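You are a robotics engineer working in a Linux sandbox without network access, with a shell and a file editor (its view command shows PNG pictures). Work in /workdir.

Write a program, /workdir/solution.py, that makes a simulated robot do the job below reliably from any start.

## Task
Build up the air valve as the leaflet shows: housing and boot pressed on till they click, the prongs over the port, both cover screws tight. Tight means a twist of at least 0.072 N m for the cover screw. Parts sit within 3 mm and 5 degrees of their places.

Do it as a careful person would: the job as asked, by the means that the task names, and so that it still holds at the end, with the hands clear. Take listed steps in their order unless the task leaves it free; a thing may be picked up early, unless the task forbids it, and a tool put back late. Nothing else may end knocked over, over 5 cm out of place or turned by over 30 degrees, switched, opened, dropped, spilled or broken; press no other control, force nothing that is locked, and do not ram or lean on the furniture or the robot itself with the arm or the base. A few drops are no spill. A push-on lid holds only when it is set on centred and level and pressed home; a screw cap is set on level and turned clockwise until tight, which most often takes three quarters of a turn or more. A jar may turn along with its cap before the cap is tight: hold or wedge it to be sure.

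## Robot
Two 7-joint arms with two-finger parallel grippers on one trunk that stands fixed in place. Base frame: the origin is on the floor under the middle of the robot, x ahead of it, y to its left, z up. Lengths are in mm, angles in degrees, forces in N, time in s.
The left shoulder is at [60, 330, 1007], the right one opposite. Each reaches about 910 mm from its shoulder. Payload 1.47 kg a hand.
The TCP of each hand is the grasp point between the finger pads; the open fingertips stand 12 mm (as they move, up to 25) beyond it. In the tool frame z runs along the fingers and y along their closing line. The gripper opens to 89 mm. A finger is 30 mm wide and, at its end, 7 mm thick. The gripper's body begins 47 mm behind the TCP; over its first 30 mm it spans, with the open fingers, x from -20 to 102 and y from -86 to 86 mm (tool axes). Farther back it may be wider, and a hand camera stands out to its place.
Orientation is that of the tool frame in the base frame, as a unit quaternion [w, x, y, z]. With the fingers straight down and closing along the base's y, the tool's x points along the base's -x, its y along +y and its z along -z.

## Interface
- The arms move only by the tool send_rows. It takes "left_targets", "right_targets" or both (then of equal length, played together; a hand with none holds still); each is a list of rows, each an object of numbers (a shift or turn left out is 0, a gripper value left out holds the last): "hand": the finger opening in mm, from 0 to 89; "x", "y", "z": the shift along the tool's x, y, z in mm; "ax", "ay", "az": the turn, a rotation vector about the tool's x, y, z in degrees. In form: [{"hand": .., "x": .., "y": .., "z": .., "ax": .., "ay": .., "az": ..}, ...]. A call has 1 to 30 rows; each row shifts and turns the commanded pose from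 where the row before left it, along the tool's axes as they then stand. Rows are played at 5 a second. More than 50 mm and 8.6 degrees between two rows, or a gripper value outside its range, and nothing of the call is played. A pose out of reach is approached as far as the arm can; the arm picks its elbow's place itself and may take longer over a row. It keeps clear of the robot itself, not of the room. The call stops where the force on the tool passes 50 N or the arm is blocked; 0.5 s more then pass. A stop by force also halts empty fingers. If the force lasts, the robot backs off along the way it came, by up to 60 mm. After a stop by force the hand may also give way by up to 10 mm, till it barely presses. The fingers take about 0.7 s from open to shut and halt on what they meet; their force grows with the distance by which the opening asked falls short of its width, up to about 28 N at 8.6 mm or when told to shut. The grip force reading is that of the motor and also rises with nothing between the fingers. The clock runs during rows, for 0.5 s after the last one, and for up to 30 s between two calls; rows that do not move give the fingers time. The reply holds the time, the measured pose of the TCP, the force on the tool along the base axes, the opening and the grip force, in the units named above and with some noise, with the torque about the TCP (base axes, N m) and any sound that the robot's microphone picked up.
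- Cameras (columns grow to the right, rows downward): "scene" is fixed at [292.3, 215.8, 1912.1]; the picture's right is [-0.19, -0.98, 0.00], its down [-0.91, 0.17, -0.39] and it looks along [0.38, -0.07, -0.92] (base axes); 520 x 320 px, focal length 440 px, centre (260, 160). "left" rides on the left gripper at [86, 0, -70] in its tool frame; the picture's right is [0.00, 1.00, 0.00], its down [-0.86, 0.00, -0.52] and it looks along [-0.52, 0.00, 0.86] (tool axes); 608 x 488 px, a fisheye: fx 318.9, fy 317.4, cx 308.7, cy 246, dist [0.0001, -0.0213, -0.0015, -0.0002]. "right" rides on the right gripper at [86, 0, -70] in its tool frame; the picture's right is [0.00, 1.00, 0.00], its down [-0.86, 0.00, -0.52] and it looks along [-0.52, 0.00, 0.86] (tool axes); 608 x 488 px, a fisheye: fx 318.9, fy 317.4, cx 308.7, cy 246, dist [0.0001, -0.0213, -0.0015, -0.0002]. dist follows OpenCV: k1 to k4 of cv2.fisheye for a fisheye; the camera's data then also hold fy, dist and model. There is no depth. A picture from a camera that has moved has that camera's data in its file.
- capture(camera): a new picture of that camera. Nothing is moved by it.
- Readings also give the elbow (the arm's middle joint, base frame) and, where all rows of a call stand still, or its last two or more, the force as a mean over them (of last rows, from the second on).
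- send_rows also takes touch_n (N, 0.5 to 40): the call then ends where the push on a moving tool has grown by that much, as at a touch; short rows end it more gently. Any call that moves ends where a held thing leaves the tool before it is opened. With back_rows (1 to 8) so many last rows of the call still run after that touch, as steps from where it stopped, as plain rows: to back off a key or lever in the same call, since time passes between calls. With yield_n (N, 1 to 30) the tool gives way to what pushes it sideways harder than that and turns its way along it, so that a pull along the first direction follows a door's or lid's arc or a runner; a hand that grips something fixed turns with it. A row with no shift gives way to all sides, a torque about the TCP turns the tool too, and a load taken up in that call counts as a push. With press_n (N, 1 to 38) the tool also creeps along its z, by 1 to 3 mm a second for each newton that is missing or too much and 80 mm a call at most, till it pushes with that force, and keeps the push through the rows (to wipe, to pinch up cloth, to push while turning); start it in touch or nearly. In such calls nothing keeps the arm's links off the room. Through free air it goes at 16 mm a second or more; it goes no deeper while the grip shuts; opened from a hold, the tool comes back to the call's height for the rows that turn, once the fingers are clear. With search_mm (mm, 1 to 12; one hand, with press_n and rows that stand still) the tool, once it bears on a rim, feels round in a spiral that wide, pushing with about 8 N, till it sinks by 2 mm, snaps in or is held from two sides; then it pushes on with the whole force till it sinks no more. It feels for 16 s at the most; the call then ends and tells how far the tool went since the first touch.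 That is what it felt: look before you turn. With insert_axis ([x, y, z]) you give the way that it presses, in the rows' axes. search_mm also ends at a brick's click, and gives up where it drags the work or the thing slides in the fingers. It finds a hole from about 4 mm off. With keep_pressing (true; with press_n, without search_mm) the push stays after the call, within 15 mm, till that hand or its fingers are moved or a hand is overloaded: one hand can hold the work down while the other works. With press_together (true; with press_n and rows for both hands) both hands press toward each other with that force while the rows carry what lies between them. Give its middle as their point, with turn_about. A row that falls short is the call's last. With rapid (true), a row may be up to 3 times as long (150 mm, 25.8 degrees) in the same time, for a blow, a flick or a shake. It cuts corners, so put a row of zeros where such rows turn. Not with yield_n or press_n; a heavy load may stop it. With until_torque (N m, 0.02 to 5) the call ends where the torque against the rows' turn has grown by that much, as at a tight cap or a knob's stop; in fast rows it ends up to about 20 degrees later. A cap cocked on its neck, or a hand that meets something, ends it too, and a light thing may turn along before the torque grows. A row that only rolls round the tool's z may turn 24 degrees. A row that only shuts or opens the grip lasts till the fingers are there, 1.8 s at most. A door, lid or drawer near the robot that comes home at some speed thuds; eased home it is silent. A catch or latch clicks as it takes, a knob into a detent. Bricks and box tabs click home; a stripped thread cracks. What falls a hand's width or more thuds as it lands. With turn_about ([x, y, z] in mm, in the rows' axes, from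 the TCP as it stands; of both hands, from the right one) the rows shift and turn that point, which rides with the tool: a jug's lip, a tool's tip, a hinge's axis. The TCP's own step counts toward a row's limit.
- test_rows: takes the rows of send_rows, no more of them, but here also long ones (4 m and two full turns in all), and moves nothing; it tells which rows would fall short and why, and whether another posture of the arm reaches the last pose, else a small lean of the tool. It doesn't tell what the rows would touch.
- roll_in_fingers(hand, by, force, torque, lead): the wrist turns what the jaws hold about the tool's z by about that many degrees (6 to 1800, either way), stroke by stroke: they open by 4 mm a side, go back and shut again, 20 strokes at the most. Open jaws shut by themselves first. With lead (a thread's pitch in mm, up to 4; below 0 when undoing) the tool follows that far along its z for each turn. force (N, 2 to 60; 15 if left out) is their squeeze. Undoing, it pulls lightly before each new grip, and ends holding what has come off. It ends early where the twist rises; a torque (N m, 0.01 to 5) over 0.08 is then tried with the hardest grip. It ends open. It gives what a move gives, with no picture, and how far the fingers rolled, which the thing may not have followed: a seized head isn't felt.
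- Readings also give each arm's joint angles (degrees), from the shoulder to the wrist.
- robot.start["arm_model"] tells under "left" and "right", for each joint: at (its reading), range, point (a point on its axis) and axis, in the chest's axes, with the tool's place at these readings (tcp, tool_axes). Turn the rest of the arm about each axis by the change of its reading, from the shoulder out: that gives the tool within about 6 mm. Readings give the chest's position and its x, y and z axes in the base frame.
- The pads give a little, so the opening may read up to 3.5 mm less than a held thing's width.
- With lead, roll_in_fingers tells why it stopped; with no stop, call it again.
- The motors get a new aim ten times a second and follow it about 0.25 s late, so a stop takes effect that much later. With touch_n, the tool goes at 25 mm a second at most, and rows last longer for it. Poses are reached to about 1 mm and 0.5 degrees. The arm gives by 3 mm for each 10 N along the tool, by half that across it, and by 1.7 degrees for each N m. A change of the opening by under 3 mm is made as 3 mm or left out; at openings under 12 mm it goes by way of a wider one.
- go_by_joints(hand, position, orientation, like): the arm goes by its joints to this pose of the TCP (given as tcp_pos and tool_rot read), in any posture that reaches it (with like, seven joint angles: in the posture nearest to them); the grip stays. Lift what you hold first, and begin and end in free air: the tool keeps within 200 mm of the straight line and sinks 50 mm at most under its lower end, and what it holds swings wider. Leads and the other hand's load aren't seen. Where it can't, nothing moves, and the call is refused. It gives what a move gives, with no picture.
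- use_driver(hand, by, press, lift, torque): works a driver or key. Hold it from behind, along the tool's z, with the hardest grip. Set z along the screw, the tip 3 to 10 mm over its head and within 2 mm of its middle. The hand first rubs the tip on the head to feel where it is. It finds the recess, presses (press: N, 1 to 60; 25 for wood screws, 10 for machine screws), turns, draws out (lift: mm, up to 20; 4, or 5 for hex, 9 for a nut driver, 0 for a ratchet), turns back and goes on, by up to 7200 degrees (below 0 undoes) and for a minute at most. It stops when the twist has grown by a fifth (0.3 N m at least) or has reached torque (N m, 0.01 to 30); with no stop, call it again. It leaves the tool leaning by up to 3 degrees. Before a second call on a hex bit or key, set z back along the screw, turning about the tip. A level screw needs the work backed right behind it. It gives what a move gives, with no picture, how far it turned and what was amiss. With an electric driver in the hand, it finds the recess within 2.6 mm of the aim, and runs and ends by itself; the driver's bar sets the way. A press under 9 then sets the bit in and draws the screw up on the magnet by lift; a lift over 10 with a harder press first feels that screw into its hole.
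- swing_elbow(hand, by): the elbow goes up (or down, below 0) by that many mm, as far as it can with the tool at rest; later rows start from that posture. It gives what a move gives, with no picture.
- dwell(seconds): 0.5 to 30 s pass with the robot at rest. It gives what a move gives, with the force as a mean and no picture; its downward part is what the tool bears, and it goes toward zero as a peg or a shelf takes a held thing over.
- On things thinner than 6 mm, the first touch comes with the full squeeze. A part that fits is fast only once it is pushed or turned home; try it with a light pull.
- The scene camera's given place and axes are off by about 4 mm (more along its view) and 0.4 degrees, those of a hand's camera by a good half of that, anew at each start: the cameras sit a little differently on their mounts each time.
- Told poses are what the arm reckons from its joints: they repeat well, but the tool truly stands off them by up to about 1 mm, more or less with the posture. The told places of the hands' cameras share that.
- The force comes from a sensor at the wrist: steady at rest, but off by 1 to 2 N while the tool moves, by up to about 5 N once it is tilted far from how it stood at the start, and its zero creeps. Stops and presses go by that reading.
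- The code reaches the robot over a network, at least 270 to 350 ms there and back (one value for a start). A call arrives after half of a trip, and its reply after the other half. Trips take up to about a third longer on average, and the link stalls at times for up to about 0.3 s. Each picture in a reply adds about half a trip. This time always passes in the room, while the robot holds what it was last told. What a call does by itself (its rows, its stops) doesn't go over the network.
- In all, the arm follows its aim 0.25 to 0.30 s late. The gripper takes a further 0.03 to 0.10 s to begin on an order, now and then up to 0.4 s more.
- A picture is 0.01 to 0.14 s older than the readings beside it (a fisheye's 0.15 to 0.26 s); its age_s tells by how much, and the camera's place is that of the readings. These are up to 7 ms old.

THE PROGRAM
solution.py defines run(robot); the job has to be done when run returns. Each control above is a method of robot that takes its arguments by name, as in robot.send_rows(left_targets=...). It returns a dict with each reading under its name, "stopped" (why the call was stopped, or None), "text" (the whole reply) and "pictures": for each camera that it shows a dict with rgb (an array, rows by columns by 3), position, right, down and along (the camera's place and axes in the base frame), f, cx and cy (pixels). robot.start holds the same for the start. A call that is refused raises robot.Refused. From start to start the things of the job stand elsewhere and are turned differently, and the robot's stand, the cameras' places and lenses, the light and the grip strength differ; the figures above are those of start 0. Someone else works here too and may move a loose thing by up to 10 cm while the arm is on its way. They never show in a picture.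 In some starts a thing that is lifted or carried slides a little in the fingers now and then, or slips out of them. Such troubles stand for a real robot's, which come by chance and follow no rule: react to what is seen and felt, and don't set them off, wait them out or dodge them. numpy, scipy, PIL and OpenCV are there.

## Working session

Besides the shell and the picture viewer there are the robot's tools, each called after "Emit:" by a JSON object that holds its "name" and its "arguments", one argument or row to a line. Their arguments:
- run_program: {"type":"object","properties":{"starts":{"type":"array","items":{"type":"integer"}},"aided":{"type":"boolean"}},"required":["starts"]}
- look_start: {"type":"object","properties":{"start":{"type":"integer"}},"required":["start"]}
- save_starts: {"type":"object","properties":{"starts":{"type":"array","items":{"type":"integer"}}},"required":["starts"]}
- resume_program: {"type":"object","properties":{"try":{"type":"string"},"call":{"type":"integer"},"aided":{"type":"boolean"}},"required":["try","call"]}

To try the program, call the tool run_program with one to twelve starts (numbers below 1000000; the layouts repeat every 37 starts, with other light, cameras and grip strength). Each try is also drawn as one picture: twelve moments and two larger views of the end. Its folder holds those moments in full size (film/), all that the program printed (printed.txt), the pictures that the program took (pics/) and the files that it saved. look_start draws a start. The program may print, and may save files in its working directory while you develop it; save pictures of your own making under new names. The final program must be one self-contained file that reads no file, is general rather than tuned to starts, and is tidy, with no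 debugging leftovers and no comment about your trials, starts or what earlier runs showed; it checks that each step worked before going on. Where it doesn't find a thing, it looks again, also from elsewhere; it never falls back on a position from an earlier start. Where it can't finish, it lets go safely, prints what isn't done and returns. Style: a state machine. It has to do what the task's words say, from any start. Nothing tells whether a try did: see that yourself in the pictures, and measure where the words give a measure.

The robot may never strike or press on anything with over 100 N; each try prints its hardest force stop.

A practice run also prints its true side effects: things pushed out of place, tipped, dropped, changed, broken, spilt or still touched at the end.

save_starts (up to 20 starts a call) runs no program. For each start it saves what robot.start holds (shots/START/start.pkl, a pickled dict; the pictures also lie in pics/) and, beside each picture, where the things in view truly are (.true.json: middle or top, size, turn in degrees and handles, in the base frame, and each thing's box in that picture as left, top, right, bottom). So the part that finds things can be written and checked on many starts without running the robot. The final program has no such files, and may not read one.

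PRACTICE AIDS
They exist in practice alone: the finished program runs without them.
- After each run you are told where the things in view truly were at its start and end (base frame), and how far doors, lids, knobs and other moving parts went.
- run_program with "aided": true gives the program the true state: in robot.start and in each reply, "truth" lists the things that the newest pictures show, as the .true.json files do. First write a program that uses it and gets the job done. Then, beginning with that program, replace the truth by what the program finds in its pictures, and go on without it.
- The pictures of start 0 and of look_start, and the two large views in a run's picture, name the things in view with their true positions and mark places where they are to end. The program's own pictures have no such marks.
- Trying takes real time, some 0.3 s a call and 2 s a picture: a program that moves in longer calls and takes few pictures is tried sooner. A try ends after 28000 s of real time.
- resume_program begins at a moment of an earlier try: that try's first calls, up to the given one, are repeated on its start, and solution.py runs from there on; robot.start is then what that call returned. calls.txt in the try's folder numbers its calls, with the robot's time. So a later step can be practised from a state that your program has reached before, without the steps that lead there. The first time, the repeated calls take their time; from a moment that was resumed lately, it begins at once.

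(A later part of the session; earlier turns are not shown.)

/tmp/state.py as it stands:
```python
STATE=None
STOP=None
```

```bash
cd /workdir; cat src/h_job.py
```

```text
# ------------------------------------------------------------------------------------- the job

SEARCH_ORDER = ({"screwdriver"}, {"piston housing"}, {"top cover"}, {"valve piston"},
                {"fibre gasket"}, {"piston spring"}, {"inlet spring"}, {"thrust ring"},
                {"inlet poppet", "rubber buffer", "dust boot"}, {"plunger", "cover screw"})
GUIDES = {"piston spring": ["piston housing"], "valve piston": ["piston housing"],
          "rubber buffer": ["valve piston"], "thrust ring": ["valve piston"],
          "top cover": ["piston housing"], "cover screw": ["piston housing", "top cover"],
          "plunger": ["top cover"], "dust boot": ["top cover"]}      # what each part goes into
COVER_TOP = 8.4


def joint_merit(things, sightings):
    """How well the sightings explain things that look alike; no two can be in one place."""
    seen = [(apply(sighting.place, thing.shape.centre), thing.shape.profile[:, 0].max())
            for thing, sighting in zip(things, sightings) if sighting.place is not None]
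    clash = any(np.linalg.norm((a - b)[:2]) < 0.8 * (radius_a + radius_b) + 3
                for (a, radius_a), (b, radius_b) in itertools.combinations(seen, 2))
    return -1.0 if clash else sum(sighting.merit for sighting in sightings)


class Scene:
    """What is known of the bench."""

    def __init__(self, valve):
        self.valve = pose(valve[:3, 3], turn(bearing(valve[:3, 0]) * UP))
        self.board = self.valve @ inverse(FLANGE_ON_BOARD)
        self.board[2, 3] = BOARD_TOP
        self.parts = parts_in_order()
        self.things = [*self.parts, screwdriver()]
        self.cloth = self.leaflet = np.zeros((0, 3))

    def named(self, name):
        return next(part for part in self.parts if part.name == name)

    def due(self):
        """The part whose turn it is. Screws that the growing valve would shut in are moved first."""
        screws = [part for part in self.parts if part.shape is SCREW]
        first = []
        if all(screw.fitted for screw in screws):
            first = [screw for screw in screws if not screw.fast]
        elif not self.named("piston housing").fitted:
            first = [screw for screw in screws if screw.setbacks < 4 and self.behind_valve(screw)]
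        return next(iter(first + [part for part in self.parts if not part.fitted]), None)

    def behind_valve(self, part):
        if part.place is None:
            return False
        x, y, _ = apply(inverse(self.valve) @ part.place, part.shape.centre)
        return x > 45 and abs(y) < 75

    def assembly(self):
        """The valve as far as it is built, as (shape, pose)."""
        return [(BODY, self.valve)] + [(p.shape, p.place) for p in self.parts if p.fitted]

    def fixed(self):
        solids = [(BOARD, self.board), *self.assembly()]
        return [apply(place, shape.skin) for shape, place in solids] + [self.leaflet]

    def loose(self, but=None):
        return [thing for thing in self.things
                if thing.place is not None and not thing.fitted and thing is not but]

    def relief(self, but=None):
        return Relief(self.board, [*self.fixed(), self.cloth, *(t.cloud for t in self.loose(but))])

    def finder(self, part, views, leave_out=()):
        fixed = self.fixed()
        return Finder(part, views, Relief(self.board, fixed),
                      fixed[1:] + [t.cloud for t in self.loose(part) if t not in leave_out])

    def rivals(self, part):
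        """The parts that could be taken for this one."""
        return [other for other in self.parts
                if not other.fitted and other.shape is not part.shape
                and set(other.colours) & set(part.colours)
                and 0.45 < other.shape.radius / part.shape.radius < 2.2]

    def seat(self, part):
        """The part's pose in the finished valve, lined up with the parts that it goes into."""
        seat = self.valve @ pose(part.seat)
        guides = [self.named(name) for name in GUIDES.get(part.name, ())]
        if guides:
            tops = [apply(g.place, [*part.seat[:2], g.shape.height]) for g in guides]
            seat[:2, 3] = np.mean(tops, 0)[:2]
            if not guides[0].shape.round:
                seat[:3, :3] = turn(bearing(guides[0].place[:3, 0]) * UP)
        return seat

    def on_valve(self, part, views):
        """The pose of a part at or near its seat; None if it is not seen there."""
        def attempt(guess, doubt):
            place, support = fit(part.shape, guess, views, doubt, self.assembly())
            sharpness = borne_out(support) / part.sharpness
            return sharpness * colour_share(part, place, views, self.assembly()), sharpness, place

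        seat = self.seat(part)
        merit, sharpness, place = attempt(seat, (2, 2, 2, 3, 3, 3))
        if sharpness < 0.8 or merit < 0.4:
            guesses = [seat @ pose(height * UP, stance) for height in span(0, part.lead_in - 4, 7)
                       for stance in stances(part.shape, (0, 15, 30), [0], 60)]
            merit, _, place = max([(1.25 * merit, sharpness, place)]
                                  + [attempt(guess, (4, 4, 4, 8, 8, 8)) for guess in guesses],
                                  key=lambda found: found[0])
        return place if merit > 0.35 else None

    def is_seated(self, part):
        """Whether the part was seen at its seat; springs have more play than the rest."""
        offset = inverse(self.seat(part)) @ part.place
        play = 1.7 if "spring" in part.name else 1.0
        unpressed = part.leeway if part.press and not part.fast else 0.0
        return (np.linalg.norm(offset[:2, 3]) < 3 * play and tilt_of(offset) < 6.5 * play
                and offset[2, 3] < 2.5 * play + unpressed)

    def search(self, views):
        """Finds all loose things roughly, the most distinct ones first."""
        xs, ys = (self.board[i, 3] + np.arange(*BENCH[2 * i:2 * i + 2], 2.5) for i in (0, 1))
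        self.leaflet = apply(find_leaflet(views, self.board), LEAFLET_STAND)
        for thing in self.loose():
            thing.place = None
        for names in SEARCH_ORDER:
            group = [thing for thing in self.things if thing.name in names and not thing.fitted]
            choices = [self.finder(thing, views).search(xs, ys, 1 + (thing.shape is SCREW))
                       for thing in group]
            best = max(itertools.product(*choices), key=functools.partial(joint_merit, group))
            for thing, sighting in zip(group, best):
                thing.place = sighting.place
        blue = mosaic(views, [view.colours["blue"] for view in views], xs, ys, TABLE_TOP + 20)
        blue = cv2.morphologyEx(np.uint8(blue > 0.5), cv2.MORPH_OPEN, disc(4))
        cloth = lattice(xs, ys, [TABLE_TOP + 50])[blue.ravel() > 0]
        self.cloth = cloth[np.linalg.norm((cloth - self.valve[:3, 3])[:, :2], axis=1) > 200]


def overview(eye):
    """The tool's pose with its camera at the eye, looking about straight down."""
    rotation = tool_rotation(turn([0, -18, 0]) @ -UP, 0)
    return pose(eye - rotation @ CAMERA_PLACE, rotation)


class State(Enum):
    ORIENT = auto()
    SURVEY = auto()
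    LOCATE = auto()
    PICK = auto()
    PUT_DOWN = auto()
    AIM = auto()
    SEAT = auto()
    PRESS = auto()
    VERIFY = auto()
    TIGHTEN = auto()
    RECOVER = auto()
    FINISH = auto()
    DONE = auto()


class Groping:
    """Where a seat may still be, as the odds of small level offsets from where it was seen."""

    def __init__(self, closing):
        self.offsets = lattice(*[span(-5, 5, 0.25)] * 2, [0])
        lengthwise = unit(np.cross(closing, UP))       # a part's place is less sure along the pads
        spread = np.square(self.offsets @ closing / 0.7) + np.square(self.offsets @ lengthwise / 1.1)
        self.odds, self.deepest = (1 + spread / 4) ** -3, None

    @property
    def best(self):
        return self.offsets[self.odds.argmax()]

    def missed(self, offset, height):
        """Notes a try that stopped too high; if it went deeper than before, the seat is near."""
        distance = np.linalg.norm((self.offsets - offset)[:, :2], axis=1)
        self.odds *= 1 - 0.97 * np.exp(-0.5 * (distance / 0.75) ** 4)
        if self.deepest is not None and height < self.deepest - 2.5:
            self.odds *= np.exp(-0.5 * (distance / 1.1) ** 2) + 0.01
        self.deepest = min(height, self.deepest or height)


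class Job:
    """The state machine: each state is a method that returns the next state."""

    MOST_SETBACKS = 14          # for one part
    TIGHT = 0.08                # N m at the wrist; a little more than the screws need

    def __init__(self, robot):
        self.robot = robot
        self.arms = [Arm(robot, "left"), Arm(robot, "right")]
        self.arm = self.arms[0]     # the one at work; the other stays aside
        self.scene = self.part = None
        self.views = []             # the last close looks at the part
        self.plan = None            # only while the part is held
        self.orientings = self.surveys = 0

    def run(self):
        state = State.ORIENT
        while state is not State.DONE:
            try:
                state = getattr(self, state.name.lower())()
            except (Trouble, self.robot.Refused) as trouble:
                print(f"{state.name}: {trouble}")
                state = State.RECOVER

    def next_state(self):
        """Takes up the part whose turn it is."""
        if self.scene is None:
            return State.ORIENT if self.orientings < 4 else State.FINISH
        self.part = self.scene.due()
        if self.part is None or self.part.setbacks > self.MOST_SETBACKS:
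            return State.FINISH
        if self.part.fitted:
            return State.TIGHTEN
        if self.part.place is None:
            return State.SURVEY
        reach = np.linalg.norm((self.part.place - self.scene.valve)[:2, 3])
        return State.VERIFY if reach < 65 and self.part.place[2, 3] > 800 else State.LOCATE

    # What several states share

    def planner(self):
        return Planner(self.part, self.scene.seat(self.part), self.scene.relief(self.part),
                       self.arms)

    def nearest_arm(self, point):
        return min(self.arms, key=lambda arm: np.linalg.norm(arm.shoulder - point)
                   - 40 * (arm is self.arm))

    def travel(self, arm, goal, gap=None):
        """Takes the arm, with what it holds, to the goal; the other one goes aside first."""
        relief = self.scene.relief(self.part if self.plan else None)
        load = apply(self.plan.hold, self.part.shape.skin[::3]) if self.plan else np.zeros((0, 3))
        if arm is not self.arm:
            self.travel(self.arm, self.arm.home)
            self.arm = arm
        goal, opening = arm.leaned(goal, -1), gap or arm.gap
        up, over = route(arm, relief, goal, opening, load)
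        if relief.clearance(goal, np.vstack(hand_points(round(opening))), 8) > 0:
            arm.move(up, over, goal, gap=gap)
            return
        arm.move(up, over, gap=gap)
        if arm.feel(goal, 6, step=5):
            raise Trouble(f"the {arm.name} hand met something on its way down")

    def inspect(self, arm, cloud):
        """Close views of the top of a cloud of points; more of them after setbacks."""
        top, views = cloud[cloud[:, 2] >= np.percentile(cloud[:, 2], 50)], []
        for tool in lookouts(arm, self.scene.relief(), top[::1 + len(top) // 60],
                             2 + min(self.part.setbacks // 2, 2)):
            self.travel(arm, tool, OPEN)
            views.append(classify(arm.look(), self.scene.board))
        if not views:
            raise Trouble("there is no place to look from")
        return views

    def check_hold(self):
        """Makes sure that the part is in the fingers; returns by how much it has moved there."""
        plan, shape = self.plan, self.part.shape
        view = self.arm.look() if isinstance(plan.site, Site) else None
        if not plan.holding:
            raise Trouble(f"the {self.part.name} is not in the fingers")
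        hold = pose_in_hand(shape, plan.hold, view) if view else plan.hold
        self.plan = replace(plan, hold=hold)
        return np.linalg.norm(apply(hold - plan.hold, shape.skin), axis=1).max()

    def let_go(self):
        """Opens the fingers as far as there is room and lifts them clear of the part."""
        arm, part, relief = self.arm, self.part, self.scene.relief(self.part)
        width = max(arm.gap, self.plan.site.width if isinstance(self.plan.site, Site) else 0)
        roomy = [gap for gap in (width + 9, width + 6)
                 if relief.clearance(arm.tool, hand_points(round(gap))[0], 1) > -1]
        part.place, self.plan = arm.tool @ self.plan.hold, None
        arm.grip(max(*roomy, width + 4, 14))
        arm.rise(10, step=5)
        arm.rise(max(5, part.cloud[:, 2].max() + 12 - lowest_finger(arm.aim, arm.gap)))

    # The states

    def orient(self):
        """Finds the board and the valve body, and calibrates the cameras on the body's flange."""
        self.orientings += 1
        for arm in [arm for arm in self.arms if not arm.park()]:
            arm.park()
        views = []
        for arm in self.arms:
            arm.mount, arm.zoom = np.eye(4), 1.0
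            arm.move(overview([630 - 30 * self.orientings, 180 * arm.side, 1180]), gap=OPEN)
            views.append(classify(arm.look(), pose([620, 30, BOARD_TOP])))
            arm.move(arm.home)
        board = fit(BOARD, find_board(views), views, (8, 8, 0.3, 0.05, 0.05, 2))[0]
        flange, views = pose([*board[:2, 3], BOARD_TOP], board) @ FLANGE_ON_BOARD, []
        for arm in self.arms:
            outward = arm.outward(flange[:3, 3])
            for distance, lean, twist in ((70, 0, -90), (70, 0, 0), (70, 0, 90), (80, 25, 0)):
                along = turn(lean * np.cross(outward, UP)) @ -UP
                arm.move(arm.leaned(pose(flange[:3, 3] - distance * along,
                                         tool_rotation(along, bearing(outward) + twist)), 3))
                views.append(arm.look())
            arm.move(raised(arm.aim, 60), arm.home)
        flange, support = calibrate(FLANGE, flange, views)
        if borne_out(support) < 0.3:
            raise Trouble("the valve body was not found")
        self.scene = Scene(flange)
        return self.next_state()

    def survey(self):
        """Looks over the whole bench, each time from somewhat other places."""
        shift, views = 30 * min(self.surveys, 1) * heading(140 * self.surveys), []
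        self.surveys += 1
        for arm in sorted(self.arms, key=lambda arm: arm is not self.arm):
            for x, y in ((-90, 60), (90, 100), (90, 300), (-90, 300)):
                eye = apply(self.scene.board, [x, y * arm.side, 315]) + shift
                self.travel(arm, arm.leaned(overview(eye), 3), OPEN)
                views.append(classify(arm.look(), self.scene.board))
        self.scene.search(views)
        if self.part.place is None and self.part is self.scene.due():
            print(f"The {self.part.name} was not seen on the bench.")
            self.part.ruled_out.clear()
            self.part.setbacks += 1
            return State.VERIFY
        return self.next_state()

    def locate(self):
        """Looks closely at the part; if it is not where it was, looks round that place."""
        scene, part = self.scene, self.part
        spot = apply(part.place, part.shape.centre)
        self.views = self.inspect(self.nearest_arm(spot), part.cloud)
        finder = scene.finder(part, self.views)
        sighting = finder.examine(spot, 4)
        for rival in scene.rivals(part):
            other = scene.finder(rival, self.views, [part]).examine(spot)
            if other.convincing and other.merit > sighting.merit + 0.3:
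                print(f"What was taken for the {part.name} is the {rival.name}.")
                elsewhere = rival.place is not None and np.linalg.norm(
                    (rival.place - other.place)[:2, 3]) > 25
                part.place, rival.place = rival.place if elsewhere else None, other.place
                break
        else:
            if sighting.convincing:
                part.place = sighting.place
                return State.PICK
            print(f"The {part.name} is not where it was.")
            sighting = finder.search(*(middle + np.arange(-125, 125, 2.5) for middle in spot[:2]))[0]
            part.place = sighting.place if sighting.convincing else None
        if part.setbacks % 2:
            part.ruled_out.append(spot)
        part.setbacks += 1
        return self.next_state()

    def pick(self):
        """Takes the part, after a last look from just above it."""
        part, planner = self.part, self.planner()
        in_turn = part is next(other for other in self.scene.parts if not other.fitted)
        plan = planner.plan() if in_turn else planner.relay()
        if not plan:
            part.setbacks += 3
            raise Trouble(f"no way was found to take the {part.name}")
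        arm, closing = plan.arm, plan.pick[:3, 1]
        if self.views[0].arm is not arm:
            self.views = self.inspect(arm, part.cloud)
        depth = part.cloud[:, 2].max() - lowest_finger(plan.pick, plan.opening)
        back = (depth + 4) * unit(UP - closing * closing[2])
        self.travel(arm, shifted(plan.pick, back + 12 * UP), plan.opening)
        view, doubt = classify(arm.look(), self.scene.board), (2, 2, 0.1, 0.5, 0.5, 2)
        part.shunned.append(plan.pick)
        if self.scene.finder(part, [view]).refine(part.place, doubt).sharpness < 0.45:
            raise Trouble(f"the {part.name} is no longer seen under the hand")
        place = self.scene.finder(part, [*self.views, view]).refine(part.place, doubt).place
        grasp, part.place = place @ inverse(part.place) @ plan.pick, place

        arm.move(shifted(grasp, back))
        arm.steady(shifted(grasp, back), 0.6)
        grasp = self.reach_down(grasp, planner.relief)
        error = inverse(arm.tool) @ grasp
        error = pose(error[:3, 3] * [1, 0, 1], turn(turn_of(error) * [0, 1, 0]))
        arm.grip(plan.site.ask)
        if not plan.holding:
            arm.grip(plan.opening)
            raise Trouble(f"the fingers did not close well on the {part.name}")
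        self.plan = replace(plan, pick=arm.tool, hold=error @ plan.hold)
        arm.rise(8, step=4)
        arm.rise(22)
        swayed = self.check_hold() > 6
        part.shunned.pop()
        return State.AIM if plan.final and not (swayed and part.setbacks < 6) else State.PUT_DOWN

    def reach_down(self, grasp, relief):
        """Lowers the open fingers round the part and returns where they belong.

        Where the fingertips come close to the bench, they take their height from a touch on it.
        """
        arm = self.arm
        room = relief.clearance(grasp, hand_points(round(arm.gap))[0], -1)
        if not arm.feel(raised(grasp, -room - 2.5) if room < 2.5 else grasp, 3, step=2.5):
            return grasp if room >= 2.5 else arm.tool
        excess = (arm.tool - grasp)[2, 3] + (room if room < 2.5 else 0)
        if excess > 2.6:
            raise Trouble(f"the fingers met something on the way to the {self.part.name}")
        closing_sink = max(tip_length(self.part.sites[0].width) - tip_length(arm.gap), 0)
        arm.rise(max(room if room < 2.5 else 0.7, closing_sink + 0.4))
        return raised(grasp, excess if room < 2.5 else 0)

    def put_down(self):
        """Sets the part on a free spot, or back where it was, to take it anew."""
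        plan = self.plan
        if plan.final:
            plan = self.planner().to_rest(plan) or replace(plan, goal=plan.pick @ plan.hold)
        self.plan = replace(plan, final=False)
        self.travel(self.arm, raised(plan.target, 14))
        self.check_hold()
        self.arm.feel(raised(self.plan.target, -4), step=2)
        self.let_go()
        self.part.shunned.clear()
        self.part.setbacks += 1
        return self.next_state()

    def aim(self):
        """Brings the part over its seat, allowing for the way it sits in the fingers."""
        planner, near = self.planner(), self.plan.target
        for _ in range(4):
            plan = planner.to_seat(self.plan, near)
            if not plan:
                break
            self.plan, near = plan, plan.target
            above = self.arm.leaned(raised(plan.target, self.part.lead_in + 4), -1)
            if np.linalg.norm((above - self.arm.aim)[:3, 3]) < 2:
                return State.SEAT
            self.travel(self.arm, above)
            if self.check_hold() > 6 and self.part.setbacks < 6:
                break
        print(f"The {self.part.name} has shifted in the fingers.")
        return State.PUT_DOWN

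    def seat(self):
        """Lowers the part by touch; where it stops too high, tries a little to each side."""
        arm, part, plan = self.arm, self.part, self.plan
        groping, height = Groping(plan.target[:3, 1]), part.lead_in + 1
        if part.eased:
            arm.grip(part.eased)
        for attempt in range(1, 31 if part.shape is SCREW else 19):
            target = shifted(plan.target, groping.best)
            arm.move(raised(target, height))
            arm.steady(raised(target, height))
            arm.feel(raised(target, -2.5), step=2)
            if not plan.holding:
                raise Trouble(f"the {part.name} left the fingers")
            offset = (arm.tool @ plan.hold - plan.goal)[:3, 3]
            if offset[2] < part.leeway:
                self.let_go()
                return State.VERIFY
            groping.missed(offset, offset[2])
            height = max(min(part.lead_in + 1, offset[2] + 7), offset[2] + 4)
            arm.rise(height - offset[2])
            if attempt % 6 == 0:
                if self.check_hold() > 2.5:
                    part.setbacks += 1
                    return State.AIM
                self.plan = plan
        raise Trouble(f"the {part.name} would not go in")

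    def verify(self):
        """Looks whether the part sits where it belongs; one that does not is taken again."""
        scene, part = self.scene, self.part
        part.place = seat = scene.seat(part)
        self.views = self.inspect(self.nearest_arm(seat[:3, 3]) if part.setbacks % 2 else self.arm,
                                  part.cloud)
        part.place = scene.on_valve(part, self.views)
        if part.fast and (part.place is None or not scene.is_seated(part)):
            part.place = seat
        if part.place is None or not scene.is_seated(part):
            print(f"The {part.name} is not on its seat.")
            part.setbacks += 1
            lost = part.place is None or part.setbacks > self.MOST_SETBACKS
            return self.next_state() if lost else State.PICK
        if part.press and not part.fast and part.presses < 3:
            return State.PRESS
        if not part.shape.round:
            level = pose(part.place[:3, 3], turn(bearing(part.place[:3, 0]) * UP))
            part.place = fit(part.shape, level, self.views, (2, 2, 1, 0.02, 0.02, 3),
                             scene.assembly())[0]
        part.fitted = True
        return self.next_state()

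    def press(self):
        """Presses the part on with the fingertips till it clicks."""
        part = self.part
        part.presses += 1
        arm, tool = self.planner().press()
        self.travel(arm, raised(tool, 22), part.press.width)
        arm.move(raised(tool, 14))
        arm.steady(raised(tool, 14))
        arm.feel(raised(tool, -5), 3, step=2)
        part.fast = any(arm.press(force) for force in (20, 27, 34))
        arm.play([raised(arm.aim, 8), raised(arm.aim, 16)])
        arm.aim = arm.tool
        arm.rise(12)
        return State.VERIFY

    def tighten(self):
        """Turns a screw down between the pads and checks its twist with the hardest grip."""
        screw, cover = self.part, self.scene.named("top cover")
        head = np.append(self.scene.seat(screw)[:2, 3], cover.place[2, 3] + COVER_TOP)
        arm = min(self.arms, key=lambda arm: np.linalg.norm(arm.shoulder - head))
        rotation = tool_rotation(-UP, bearing(arm.outward(head)))
        tool = arm.leaned(pose(head + tip_length(16) * UP, rotation), 0.0)
        self.travel(arm, raised(tool, 25), 16)
        for _ in range(6):
            self.straddle(tool)
            arm.rise(0.8)
            stopped = arm.roll_screw(900, self.TIGHT - 0.002)
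            arm.grip(16)
            arm.rise(18)
            arm.unwind()
            if stopped and self.holds_twist(tool):
                screw.fast = True
                return self.next_state()
        screw.setbacks += 3
        raise Trouble("a screw does not get tight")

    def straddle(self, tool):
        """Sets the open fingertips on the cover, round the head of a screw."""
        arm = self.arm
        arm.move(raised(tool, 14))
        arm.steady(raised(tool, 14))
        if not arm.feel(raised(tool, -4), step=2) or arm.tool[2, 3] > tool[2, 3] + 4:
            raise Trouble("the fingers did not reach the cover beside a screw")

    def holds_twist(self, tool):
        """Whether the screw stands the full twist; it then gets what the pads can still give."""
        arm = self.arm
        self.straddle(tool)
        arm.grip(0)
        tight = arm.gap > 5 and "torque" in (arm.roll(40, 2, until_torque=self.TIGHT) or "")
        if tight:
            arm.roll(30, 2)
        arm.grip(16)
        arm.rise(18)
        arm.unwind()
        return tight

    def recover(self):
        """Gets the hand clear after a trouble; what it still holds is then put down."""
        arm, part = self.arm, self.part
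        if part:
            part.setbacks += 1
        if self.plan and not self.plan.holding:
            part.place, self.plan = arm.tool @ self.plan.hold, None
            fall = self.scene.relief(part).clearance(part.place, part.shape.skin, 0)
            part.place = raised(part.place, -fall)
        with contextlib.suppress(Trouble, self.robot.Refused):
            if not self.plan and arm.gap < 14:
                arm.grip(14)
            arm.aim = arm.tool
            arm.rise(40, step=10)
        if self.plan and part.setbacks <= self.MOST_SETBACKS + 2:
            self.plan = replace(self.plan, final=True)
            return State.PUT_DOWN
        return self.next_state()

    def finish(self):
        """Takes the hands clear and tells what, if anything, is not done."""
        with contextlib.suppress(Trouble, self.robot.Refused):
            if self.plan:
                self.arm.feel(raised(self.arm.aim, TABLE_TOP - self.arm.aim[2, 3]))
                self.let_go()
            if self.scene:
                self.travel(self.arm, self.arm.home, OPEN)
        parts = self.scene.parts if self.scene else parts_in_order()
        undone = [f"fit the {part.name}" for part in parts if not part.fitted]
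        undone += [f"{'press home' if part.press else 'tighten'} the {part.name}" for part in parts
                   if (part.press or part.shape is SCREW) and not part.fast]
        print("Not done: " + ", ".join(undone) if undone else "The valve is built up.")
        return State.DONE


def run(robot):
    Job(robot).run()
```

```bash
cd /workdir; cat src/g_plan.py; cat dev/wrap.py dev/mk.py dev/lg.sh dev/build.py
```

```text
# ------------------------------------------------------------------------------------ planning

CAMERA_PLACE = np.array([86.0, 0.0, -70.0])
BACK_OF_HAND = [(-27, 27, -51, 51, -100, -82), (-32, 32, -50, 50, -122, -100),
                (-38, 38, -48, 48, -150, -122), (-42, 42, -42, 42, -285, -150),
                (-58, 0, -13, 13, -126, -82), (45, 110, -20, 20, -125, -50)]
UNDERSIDE = 48 * unit(lattice([-1, -0.4, 0.4, 1], [-1, -0.4, 0.4, 1], [-0.7]))      # of a link
ABOVE_LOOSE_THINGS = 835.0


@functools.cache
def hand_points(gap):
    """Points close together on the fingers, and far apart on the rest of the hand."""
    boxes = np.vstack([gripper_boxes(gap), BACK_OF_HAND])
    fingers = boxes[:, 5] > -5
    return (np.vstack([box_points(box, 2.5, edges_only=True) for box in boxes[fingers]]),
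            np.vstack([box_points(box, 12) for box in boxes[~fingers]]))


@functools.cache
def hand_corners(gap):
    boxes = [*gripper_boxes(gap), *BACK_OF_HAND]
    return np.vstack([box_points(box + np.array([1, -1, 0, 0, 1, -1]), 50) for box in boxes])


def lowest_finger(tool, gap):
    return apply(tool, hand_points(round(gap))[0])[:, 2].min()


def forearm_clearance(arm, relief, tools):
    """How far the wrist and the forearm stay above everything at these poses."""
    back, wrist, forearm = arm.wrist(tools)
    spine = [(back + wrist) / 2] + [wrist - along * forearm for along in range(0, 200, 45)]
    points = np.stack(spine, -2)[..., None, :] + UNDERSIDE
    return (points[..., 2] - relief.height(points, 16)).min((-1, -2))


def crowding(relief, tools, gaps, sink):
    """How tight it is for the hand at these poses; infinite where it runs into something."""
    cost = np.zeros(len(tools))
    for kind, margin, penalty in ((0, 0, np.inf), (1, 1, np.inf), (0, 1, 5.0), (1, 3, 5.0),
                                  (0, 3, 1.5), (0, 6, 0.5), (1, 6, 2.0), (1, 16, 1.0)):
        points = np.vstack([hand_points(round(gap))[kind] for gap in gaps])
        left = np.flatnonzero(np.isfinite(cost))
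        cost[left[relief.clearance(tools[left], points, margin) < 3 * kind - sink]] += penalty
    return cost


def cheapest(arm, relief, tools, costs, gaps, rise, sink):
    """The index and the whole cost of the best of the tool poses; the arm can also rise there."""
    best, order = (None, np.inf), np.flatnonzero(tools[:, 2, 2] < 0.1)
    order = order[relief.clearance(tools[order], hand_corners(round(max(gaps))), 0) > -sink]
    if not len(order):
        return best
    costs = (np.zeros(len(tools)) + costs)[order] + arm.effort_of_lift(tools[order], rise)
    costs[forearm_clearance(arm, relief, tools[order]) < 8] = np.inf
    for batch in np.array_split(np.argsort(costs), 1 + len(costs) // 12):
        batch = batch[costs[batch] < best[1]]
        if not len(batch):
            break
        total = costs[batch] + crowding(relief, tools[order[batch]], gaps, sink)
        if total.min() < best[1]:
            best = (order[batch[total.argmin()]], total.min())
    return best


def turns_from(tools, other):
    """By how many degrees each of the poses is turned against the other."""
    trace = np.sum(tools[:, :3, :3] * other[:3, :3], (1, 2))
    return np.degrees(np.arccos(np.clip((trace - 1) / 2, -1, 1)))


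def flipped(shape):
    return pose(shape.height * UP, turn([180, 0, 0]))


def spun(place, step):
    """The pose turned about its own axis, in steps that begin with its y axis level."""
    level = bearing(np.cross(place[2, :3], UP)) if tilt_of(place) % 180 > 1 else 0
    return np.array([place @ pose(rotation=turn((spin + level + 90) * UP))
                     for spin in range(0, 360, step)])


@dataclass
class Plan:
    """How a part gets from where it lies to its seat, or to a better place to take it from."""
    arm: Arm
    site: Site | Pinch
    hold: np.ndarray            # the part's pose in the tool's frame
    cost: float
    pick: np.ndarray = None     # the tool's pose at the grasp
    opening: float = 0.0
    goal: np.ndarray = None     # the part's pose when it is let go
    final: bool = False

    @property
    def target(self):
        return self.goal @ inverse(self.hold)

    @property
    def holding(self):
        """Whether the opening of the closed fingers is that of the part."""
        site = self.site
        if isinstance(site, Pinch):
            return site.ask + 1 < self.arm.gap < site.width + 10
        return max(site.width - 4.5, site.ask + 0.5) < self.arm.gap < site.width + 3


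def best_of(plans, complete, within=-0.2):
    """The plans completed, the cheapest first; those much dearer than that one are left out."""
    done, least = [], np.inf
    for plan in sorted(filter(None, plans), key=lambda plan: plan.cost):
        if plan.cost > least + within:
            break
        if plan := complete(plan):
            done.append(plan)
            least = min(least, plan.cost)
    return sorted(done, key=lambda plan: plan.cost)


class Planner:
    """Chooses arm, grasp and goal for a part, against a relief of everything else."""

    DEAD_END = 30.0     # the cost of a resting place from which the part cannot be fitted at once

    def __init__(self, part, seat, relief, arms):
        self.part, self.seat, self.relief, self.arms = part, seat, relief, arms
        self.grasps = [Plan(arm, site, inverse(tool), min(rank, 2 + rank / 3) + cost)
                       for rank, site in enumerate(part.sites)
                       for tool, cost in site.tools(part.shape) for arm in arms]

    def poses_like(self, place, step=10):
        """All poses of the part that look the same as this one."""
        return spun(place, step) if self.part.shape.round else place[None]

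    def starts(self, place, skews=()):
        """The poses that the part can be taken to have, once the pads have closed on it."""
        poses, centre = self.poses_like(place), apply(place, self.part.shape.centre)
        if skews:
            return np.array([turned(start, skew * UP, centre)
                             for start in poses if abs(start[2, 1]) < 0.2 for skew in skews])
        return np.vstack([poses, poses @ flipped(self.part.shape)] if self.part.reversible
                         else [poses])

    def taking(self, plan, starts):
        """The plan, completed with the best way to take the part; None if there is none."""
        tools, width, best = starts @ inverse(plan.hold), plan.site.width, None
        costs = sum(3 * np.clip(1 - turns_from(tools, failed) / 50, 0, 1)
                    for failed in self.part.shunned)
        for room, least, penalty in ((1.5, 12, 5), (5, 14, 0), (2.6, 14, 2)):
            opening = max(width + 2 * room, least)
            index, cost = cheapest(plan.arm, self.relief, tools, plan.cost + costs + penalty,
                                   (width, opening), 12, 1.0)
            if index is not None and (not best or cost < best.cost):
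                best = replace(plan, pick=tools[index], opening=opening, cost=cost)
            if not best or best.cost < plan.cost + 2:
                break
        return best

    def toward(self, plan, goals, costs, rise, sink):
        """The plan, completed with the best of the goals; None if the hand can take none."""
        index, cost = cheapest(plan.arm, self.relief, goals @ inverse(plan.hold), plan.cost + costs,
                               (plan.site.width + 2,), rise, sink)
        return None if index is None else replace(plan, goal=goals[index], cost=cost)

    def to_seat(self, plan, near=None):
        """The plan, completed with the seat; with `near`, the tool stays close to that pose."""
        goals = self.poses_like(self.seat, 5)
        costs = 0.0 if near is None else turns_from(goals @ inverse(plan.hold), near) / 10
        plan = self.toward(plan, goals, costs, self.part.lead_in, self.part.leeway - 0.5)
        return plan and replace(plan, final=True)

    def fittings(self):
        return [self.to_seat(plan) for plan in self.grasps if isinstance(plan.site, Site)]

    def direct(self, place):
        """The best plan that takes the part from this place straight to its seat."""
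        taking = functools.partial(self.taking, starts=self.starts(place))
        return next(iter(best_of(self.fittings, taking)), None)

    def rests(self):
        """Poses in which to let the part go on a free spot, and what fitting it then costs."""
        shape, goals, costs = self.part.shape, [], []
        yaws = [0] if shape.round else range(0, 360, 20)
        for rank, spot in enumerate(self.relief.free_spots(min(shape.radius, 36) + 3, 5)):
            onward = {}
            for tilt in set(self.part.rests.values()):
                plans = [self.direct(shifted(s, spot)) for s in stances(shape, [tilt], yaws, 20)]
                dear = [plan.cost if plan else self.DEAD_END for plan in plans]
                onward[tilt] = ndimage.uniform_filter1d(np.array(dear), 3, mode="wrap")
            for tilt, rest in self.part.rests.items():
                for stance, cost in zip(stances(shape, [tilt], yaws, 20),
                                        itertools.cycle(onward[rest])):
                    place = shifted(stance, spot)
                    if self.relief.clearance(place, shape.skin, 5) > -1:
                        goals.append(self.poses_like(place, 10 if rest == 0 else 90))
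                        costs += [cost + 0.5 * rank + abs(tilt - rest) / 8] * len(goals[-1])
        return np.vstack(goals or [np.zeros((0, 4, 4))]), np.array(costs)

    def to_rest(self, plan):
        """The plan, completed with a free spot to put the part down on."""
        goals, costs = self.rests
        nearness = np.linalg.norm((goals - plan.pick @ plan.hold)[:, :2, 3], axis=1) < 50
        return self.toward(plan, goals, costs + 10 * nearness * (costs >= self.DEAD_END), 15, 1.0)

    def relay(self):
        """The best plan that takes the part to a free spot."""
        starts = {site: self.starts(self.part.place, site.skews) for site in self.part.sites}
        takings = best_of(self.grasps, lambda plan: self.taking(plan, starts[plan.site]), 5)
        return next(iter(best_of(takings, self.to_rest)), None)

    def plan(self, dearest=9.0):
        """A plan straight to the seat or, where that is awkward, one by way of a free spot."""
        direct = self.direct(self.part.place)
        if direct and direct.cost < dearest:
            return direct
        relay = self.relay()
        return relay if relay and (not direct or relay.cost < direct.cost - 1) else direct

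    def press(self):
        """The arm and the tool's pose with which the fingertips bear on the part at its seat."""
        seats = self.poses_like(self.seat)
        options = [(cost + effort, arm, tool)
                   for grasp, cost in self.part.press.tools(self.part.shape)
                   for arm in self.arms
                   for tool, effort in zip(seats @ grasp, arm.effort_of_lift(seats @ grasp, 8))]
        return min(options, key=lambda option: option[0])[1:]


def lookouts(arm, relief, points, count):
    """Tool poses from which the arm's camera sees the points well, from different sides."""
    centre = points.mean(0)
    outward, tools, costs = arm.outward(centre), [], []
    for distance, lean, twist in itertools.product((75, 105, 135, 175), (0, 10, 20, 30, 40),
                                                   range(-120, 121, 20)):
        along = turn(lean * np.cross(outward, UP)) @ -UP
        tools.append(pose(centre - distance * along,
                          tool_rotation(along, bearing(outward) + twist)))
        costs.append(distance / 40)
    tools = np.array(tools)
    costs = costs + arm.effort(tools)
    fingers, rest = hand_points(round(OPEN))
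    costs[relief.clearance(tools, np.vstack([fingers[::3], rest]), 16) < 12] = np.inf
    eyes = tools[:, :3, :3] @ CAMERA_PLACE + tools[:, :3, 3]
    for i in np.flatnonzero(np.isfinite(costs)):
        costs[i] += 6 * relief.hides(points, eyes[i]).mean()
    sights, chosen = unit(eyes - centre), []
    while len(chosen) < count and np.isfinite(costs.min()):
        best = costs.argmin()
        chosen.append(tools[best])
        costs += 4 * np.clip(1 - angles(sights, sights[best]) / 42, 0, 1)
        costs += abs(arm.twist(tools) - arm.twist(tools[best])) / 200
    return chosen


def route(arm, relief, goal, gap, load):
    """Poses over the hand and over the goal between which it and its load clear everything."""
    points = np.vstack([load, *(group[::2] for opening in {round(arm.gap), round(gap)}
                                for group in hand_points(opening))])
    ends, distance = np.array([arm.aim, goal]), np.linalg.norm((goal - arm.aim)[:2, 3])
    small = distance < 12 and turns_from(ends, goal)[0] < 12
    margin, needed = (1, min(3, relief.clearance(ends, points, 1).min() - 1)) if small else (10, 9)
    lowest = ends[:, 2, 3].min()
    if distance > 50:
        lowest = max(lowest, ABOVE_LOOSE_THINGS - (ends[:, 2, :3] @ points.T).min())
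    for height in np.arange(lowest, lowest + 350, 20):
        up, over = (arm.leaned(raised(end, max(height - end[2, 3], 0)), -1.0) for end in ends)
        across = [arm.leaned(tool, -2.0) for tool in (up, *arm.path(up, over, 14))]
        if relief.clearance(np.array(across), points, margin).min() >= needed:
            return up, over
    raise Trouble("no free way was found")

# ---- dev wrapper
import pickle,base64,time,traceback,builtins
np.set_printoptions(precision=1,suppress=True,linewidth=200)
def log(*a):
    with open('log.txt','a') as f: builtins.print(*a,file=f)
def print(*a): log('  !!',*a)
class Spy:
    def __init__(s,robot,n0=0):
        s.r=robot;s.start=robot.start;s.Refused=robot.Refused;s.n=n0;s.truth=[];s.t=robot.start.get('time_s',0);s.shots=[];s.pic=None
    def __getattr__(s,name):
        f=getattr(s.r,name)
        def g(**k):
            try: d=f(**k)
            except s.Refused as e: log('     refused',name,str(e)[:200]);raise
            s.n+=1;s.t=d.get('time_s',s.t)
            if name=='capture': s.truth=d.get('truth',[]);s.pic=list(d['pictures'].values())[0]
            extra=[l for l in d.get('text','').split('\n') if l and not l.startswith(('left joints allow','right joints allow','left_','right_','time_s','chest','picture','truth','stopped: the force on the tool changed by as much')) and 'changed by as much as was asked' not in l]
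            if name!='capture' and extra: log(f'     [{s.n}] {name}:',' | '.join(extra)[:260])
            return d
        return g
J=None
def vs_truth(part,place):
    ts=[t for t in J.robot.truth if t['name'].endswith(part.name)]
    if not ts or place is None: return ''
    c=apply(place,part.shape.centre);t=min(ts,key=lambda t:np.linalg.norm(t['centre']-c))
    return f"TRUE-me {t['centre']-c} tilt {t.get('tilt')}/{tilt_of(place):.0f}"+('' if part.shape.round else f" yaw {t['yaw']}/{bearing(place[:3,0]):.1f}")
def snapshot():
    sc=J.scene;names=[a.name for a in J.arms]
    pl=J.plan and dict(J.plan.__dict__,arm=J.plan.arm.name,site=J.part.sites.index(J.plan.site))
    return dict(n=J.robot.n,arms=[(a.mount,a.zoom,a.aim) for a in J.arms],arm=J.arm.name,plan=pl,surveys=J.surveys,start={k:J.robot.start[k] for k in('arm_model','chest position')},
        scene=sc and dict(valve=sc.valve,leaflet=LEAF[0],cloth=sc.cloth[::1+len(sc.cloth)//1500].astype(np.float32),things=[{k:v for k,v in t.__dict__.items() if k in KEEP} for t in sc.things],part=J.part and sc.parts.index(J.part)))
LEAF=[None]
KEEP=('place','fitted','setbacks','ruled_out','shunned','fast','presses')
def restore(job,st):
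    for a,m in zip(job.arms,st['arms']): a.mount,a.zoom,a.aim=m
    job.arm=job.arms[st['arm']=='right'];job.surveys=st['surveys']
    if st['scene']:
        sc=job.scene=Scene(st['scene']['valve']);sc.cloth=st['scene']['cloth'];LEAF[0]=st['scene'].get('leaflet')
        if LEAF[0] is not None: sc.leaflet=apply(LEAF[0],LEAFLET_STAND)
        for t,d in zip(sc.things,st['scene']['things']): t.__dict__.update(d)
        job.part=sc.parts[st['scene']['part']] if st['scene'].get('part') is not None else sc.due()
    if st['plan']: job.plan=Plan(**dict(st['plan'],arm=job.arms[st['plan']['arm']=='right'],site=job.part.sites[st['plan']['site']] if isinstance(st['plan']['site'],int) else job.part.sites[0]))
STATES=[];CUR=[None]
def wrap_state(name):
    f=getattr(Job,name)
    def g(self):
        CUR[0]=name;STATES.append(dict(snapshot(),state=name));pickle.dump(dict(states=STATES,shots=J.robot.shots),open('data.pkl','wb'))
        p=self.scene and self.part;t0=time.process_time()
        log(f"#{len(STATES)-1} {name.upper()} {p.name if p else ''} call {J.robot.n} t {J.robot.t:.0f}")
        if STOP and STOP(self,name): return State.DONE
        r=f(self);sc=self.scene
        if name=='orient': log('   valve',sc.valve[:3,3],round(bearing(sc.valve[:3,0]),2),[(a.mount[:3,3],turn_of(a.mount)) for a in self.arms])
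        if name=='survey': log('   ',' '.join(f"{t.name.split()[-1]}{'-' if t.place is None else (apply(t.place,t.shape.centre)-sc.board[:3,3])[:2].round().astype(int)}t{0 if t.place is None else tilt_of(t.place):.0f}" for t in sc.things if not t.fitted),'cloth',len(sc.cloth))
        if name in('locate','verify') and p.place is not None: log('   at',p.place[:3,3]-(sc.board if name=='locate' else sc.valve)[:3,3],f'tilt {tilt_of(p.place):.1f}',vs_truth(p,p.place))
        if time.process_time()-t0>25: log('   cpu',round(time.process_time()-t0))
        return r
    setattr(Job,name,g)
for _s in State:
    if _s is not State.DONE: wrap_state(_s.name.lower())
def after(owner,name):
    def deco(h):
        f=owner[name] if isinstance(owner,dict) else getattr(owner,name)
        def g(*a,**k):
            r=f(*a,**k);h(r,*a,**k);return r
        if isinstance(owner,dict): owner[name]=g
        else: setattr(owner,name,g)
    return deco
@after(Arm,'look')
def _(v,A):
    J.robot.shots.append(dict(n=J.robot.n,state=len(STATES)-1,name=CUR[0],pic={k:x for k,x in J.robot.pic.items() if k!='rgb'},tool=A.tool,gap=A.gap,hand=A.name,truth=J.robot.truth,hold=J.plan and J.plan.hold))
@after(Arm,'feel')
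def _(r,A,goal,*a,**k): log('   feel',r,'tool-goal',(A.tool-goal)[:3,3],'F',A.force,'gap',A.gap)
@after(Arm,'press')
def _(r,A,f): log('   press',f,r,'z',A.tool[2,3],A.force)
@after(Arm,'roll')
def _(r,A,by,*a,**k):
    if k: log('   roll',by,k,r,A.gap,A.reply[A.name+'_ft_torque'])
@after(Planner,'plan')
def _(pl,P,*a,**k):
    if pl: log(f"   {'seat' if pl.final else 'RELAY'}({pl.arm.name[0]} s{P.part.sites.index(pl.site)} tau{angle(pl.hold[:3,2],-UP):.0f} pt{angle(pl.pick[:3,2],-UP):.0f} tw{twist_of(pl.pick):.0f}>{twist_of(pl.target):.0f} o{pl.opening-pl.site.width:.0f} c{pl.cost:.1f})"+('' if pl.final else f" ->t{tilt_of(pl.goal):.0f} {pl.goal[:2,3]-J.scene.board[:2,3]}"))
@after(Finder,'examine')
def _(s,F,*a,**k):
    if CUR[0]!='survey': log(f'   examine {F.part.name} f{s.fill:.2f} s{s.sharpness:.2f} u{s.unsupported:.1f} t{tilt_of(s.place):.0f}')
@after(Finder,'refine')
def _(s,F,place,*a,**k):
    if CUR[0]=='pick': log(f'   refine {len(F.views)} f{s.fill:.2f} s{s.sharpness:.2f} d',(s.place-place)[:3,3])
@after(globals(),'pose_in_hand')
def _(h,shape,hold,view,*a,**k): log('   in hand gap',view.gap,'d',apply(h,shape.centre)-apply(hold,shape.centre),turn_of(h@inverse(hold)),vs_truth(J.part,view.tool@h))
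@after(globals(),'find_leaflet')
def _(r,*a): LEAF[0]=r
@after(globals(),'calibrate')
def _(r,shape,place,views): log('   calibrate d',(r[0]-place)[:3,3],round(borne_out(r[1]),2))
@after(globals(),'fit')
def _(r,shape,guess,*a,**k):
    if CUR[0]=='verify': log(f'   fit d',(r[0]-guess)[:3,3],'tilt',round(tilt_of(r[0]),1),'q',round(borne_out(r[1]),2),len(r[1]))
def run(robot):
    global J
    st=STATE and pickle.loads(base64.b64decode(STATE))
    if st: robot.start=dict(st['start'],**robot.start)
    J=Job(Spy(robot,st['n'] if st else 0))
    if st:
        restore(J,st);first=State[st['state'].upper()];_o=J.orient
        def once():
            del J.orient;return first
        J.orient=once
    try: J.run()
    except Exception: log(traceback.format_exc());raise
    finally: pickle.dump(dict(states=STATES,shots=J.robot.shots),open('data.pkl','wb'));log('END t',J.robot.t,'calls',J.robot.n)
"""mk.py [rundir stateindex] [--stop 'expr']: build solution.py with the dev wrapper"""
import sys,pickle,base64,subprocess,os
os.chdir('/workdir');a=sys.argv[1:];stop='None'
if '--stop' in a: i=a.index('--stop');stop='lambda job,name: '+a[i+1];a=a[:i]+a[i+2:]
state='None'
if a:
    st=pickle.load(open(f'{a[0]}/data.pkl','rb'))['states'][int(a[1])]
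    if len(a)>2: st['state']=a[2]
    state=repr(base64.b64encode(pickle.dumps(st)).decode());print('resume at call',st['n'],st['state'])
open('/tmp/state.py','w').write(f'STATE={state}\nSTOP={stop}\n')
subprocess.run(['python3','dev/build.py','/tmp/state.py','dev/wrap.py'],check=True)
#!/bin/bash
# usage: lg.sh runs/NNN_startS [from-pattern] [width]
grep -v 'changed by as much as was asked' $1/log.txt | sed -E 's/; the commanded pose is now the measured one//' | sed -n "/${2:-ORIENT}/,\$p" | cut -c1-${3:-170}
import sys,glob,os
os.chdir('/workdir')
def source(extra=(),upto=None):
    files=[f for f in sorted(glob.glob('src/*.py')) if upto is None or os.path.basename(f)<upto]
    return '\n'.join(open(f).read().strip('\n')+'\n\n' for f in files+list(extra)).rstrip('\n')+'\n'
if __name__=='__main__':
    open('solution.py','w').write(source(sys.argv[1:]))
    import py_compile; py_compile.compile('solution.py',cfile='/tmp/x.pyc',doraise=True)
```

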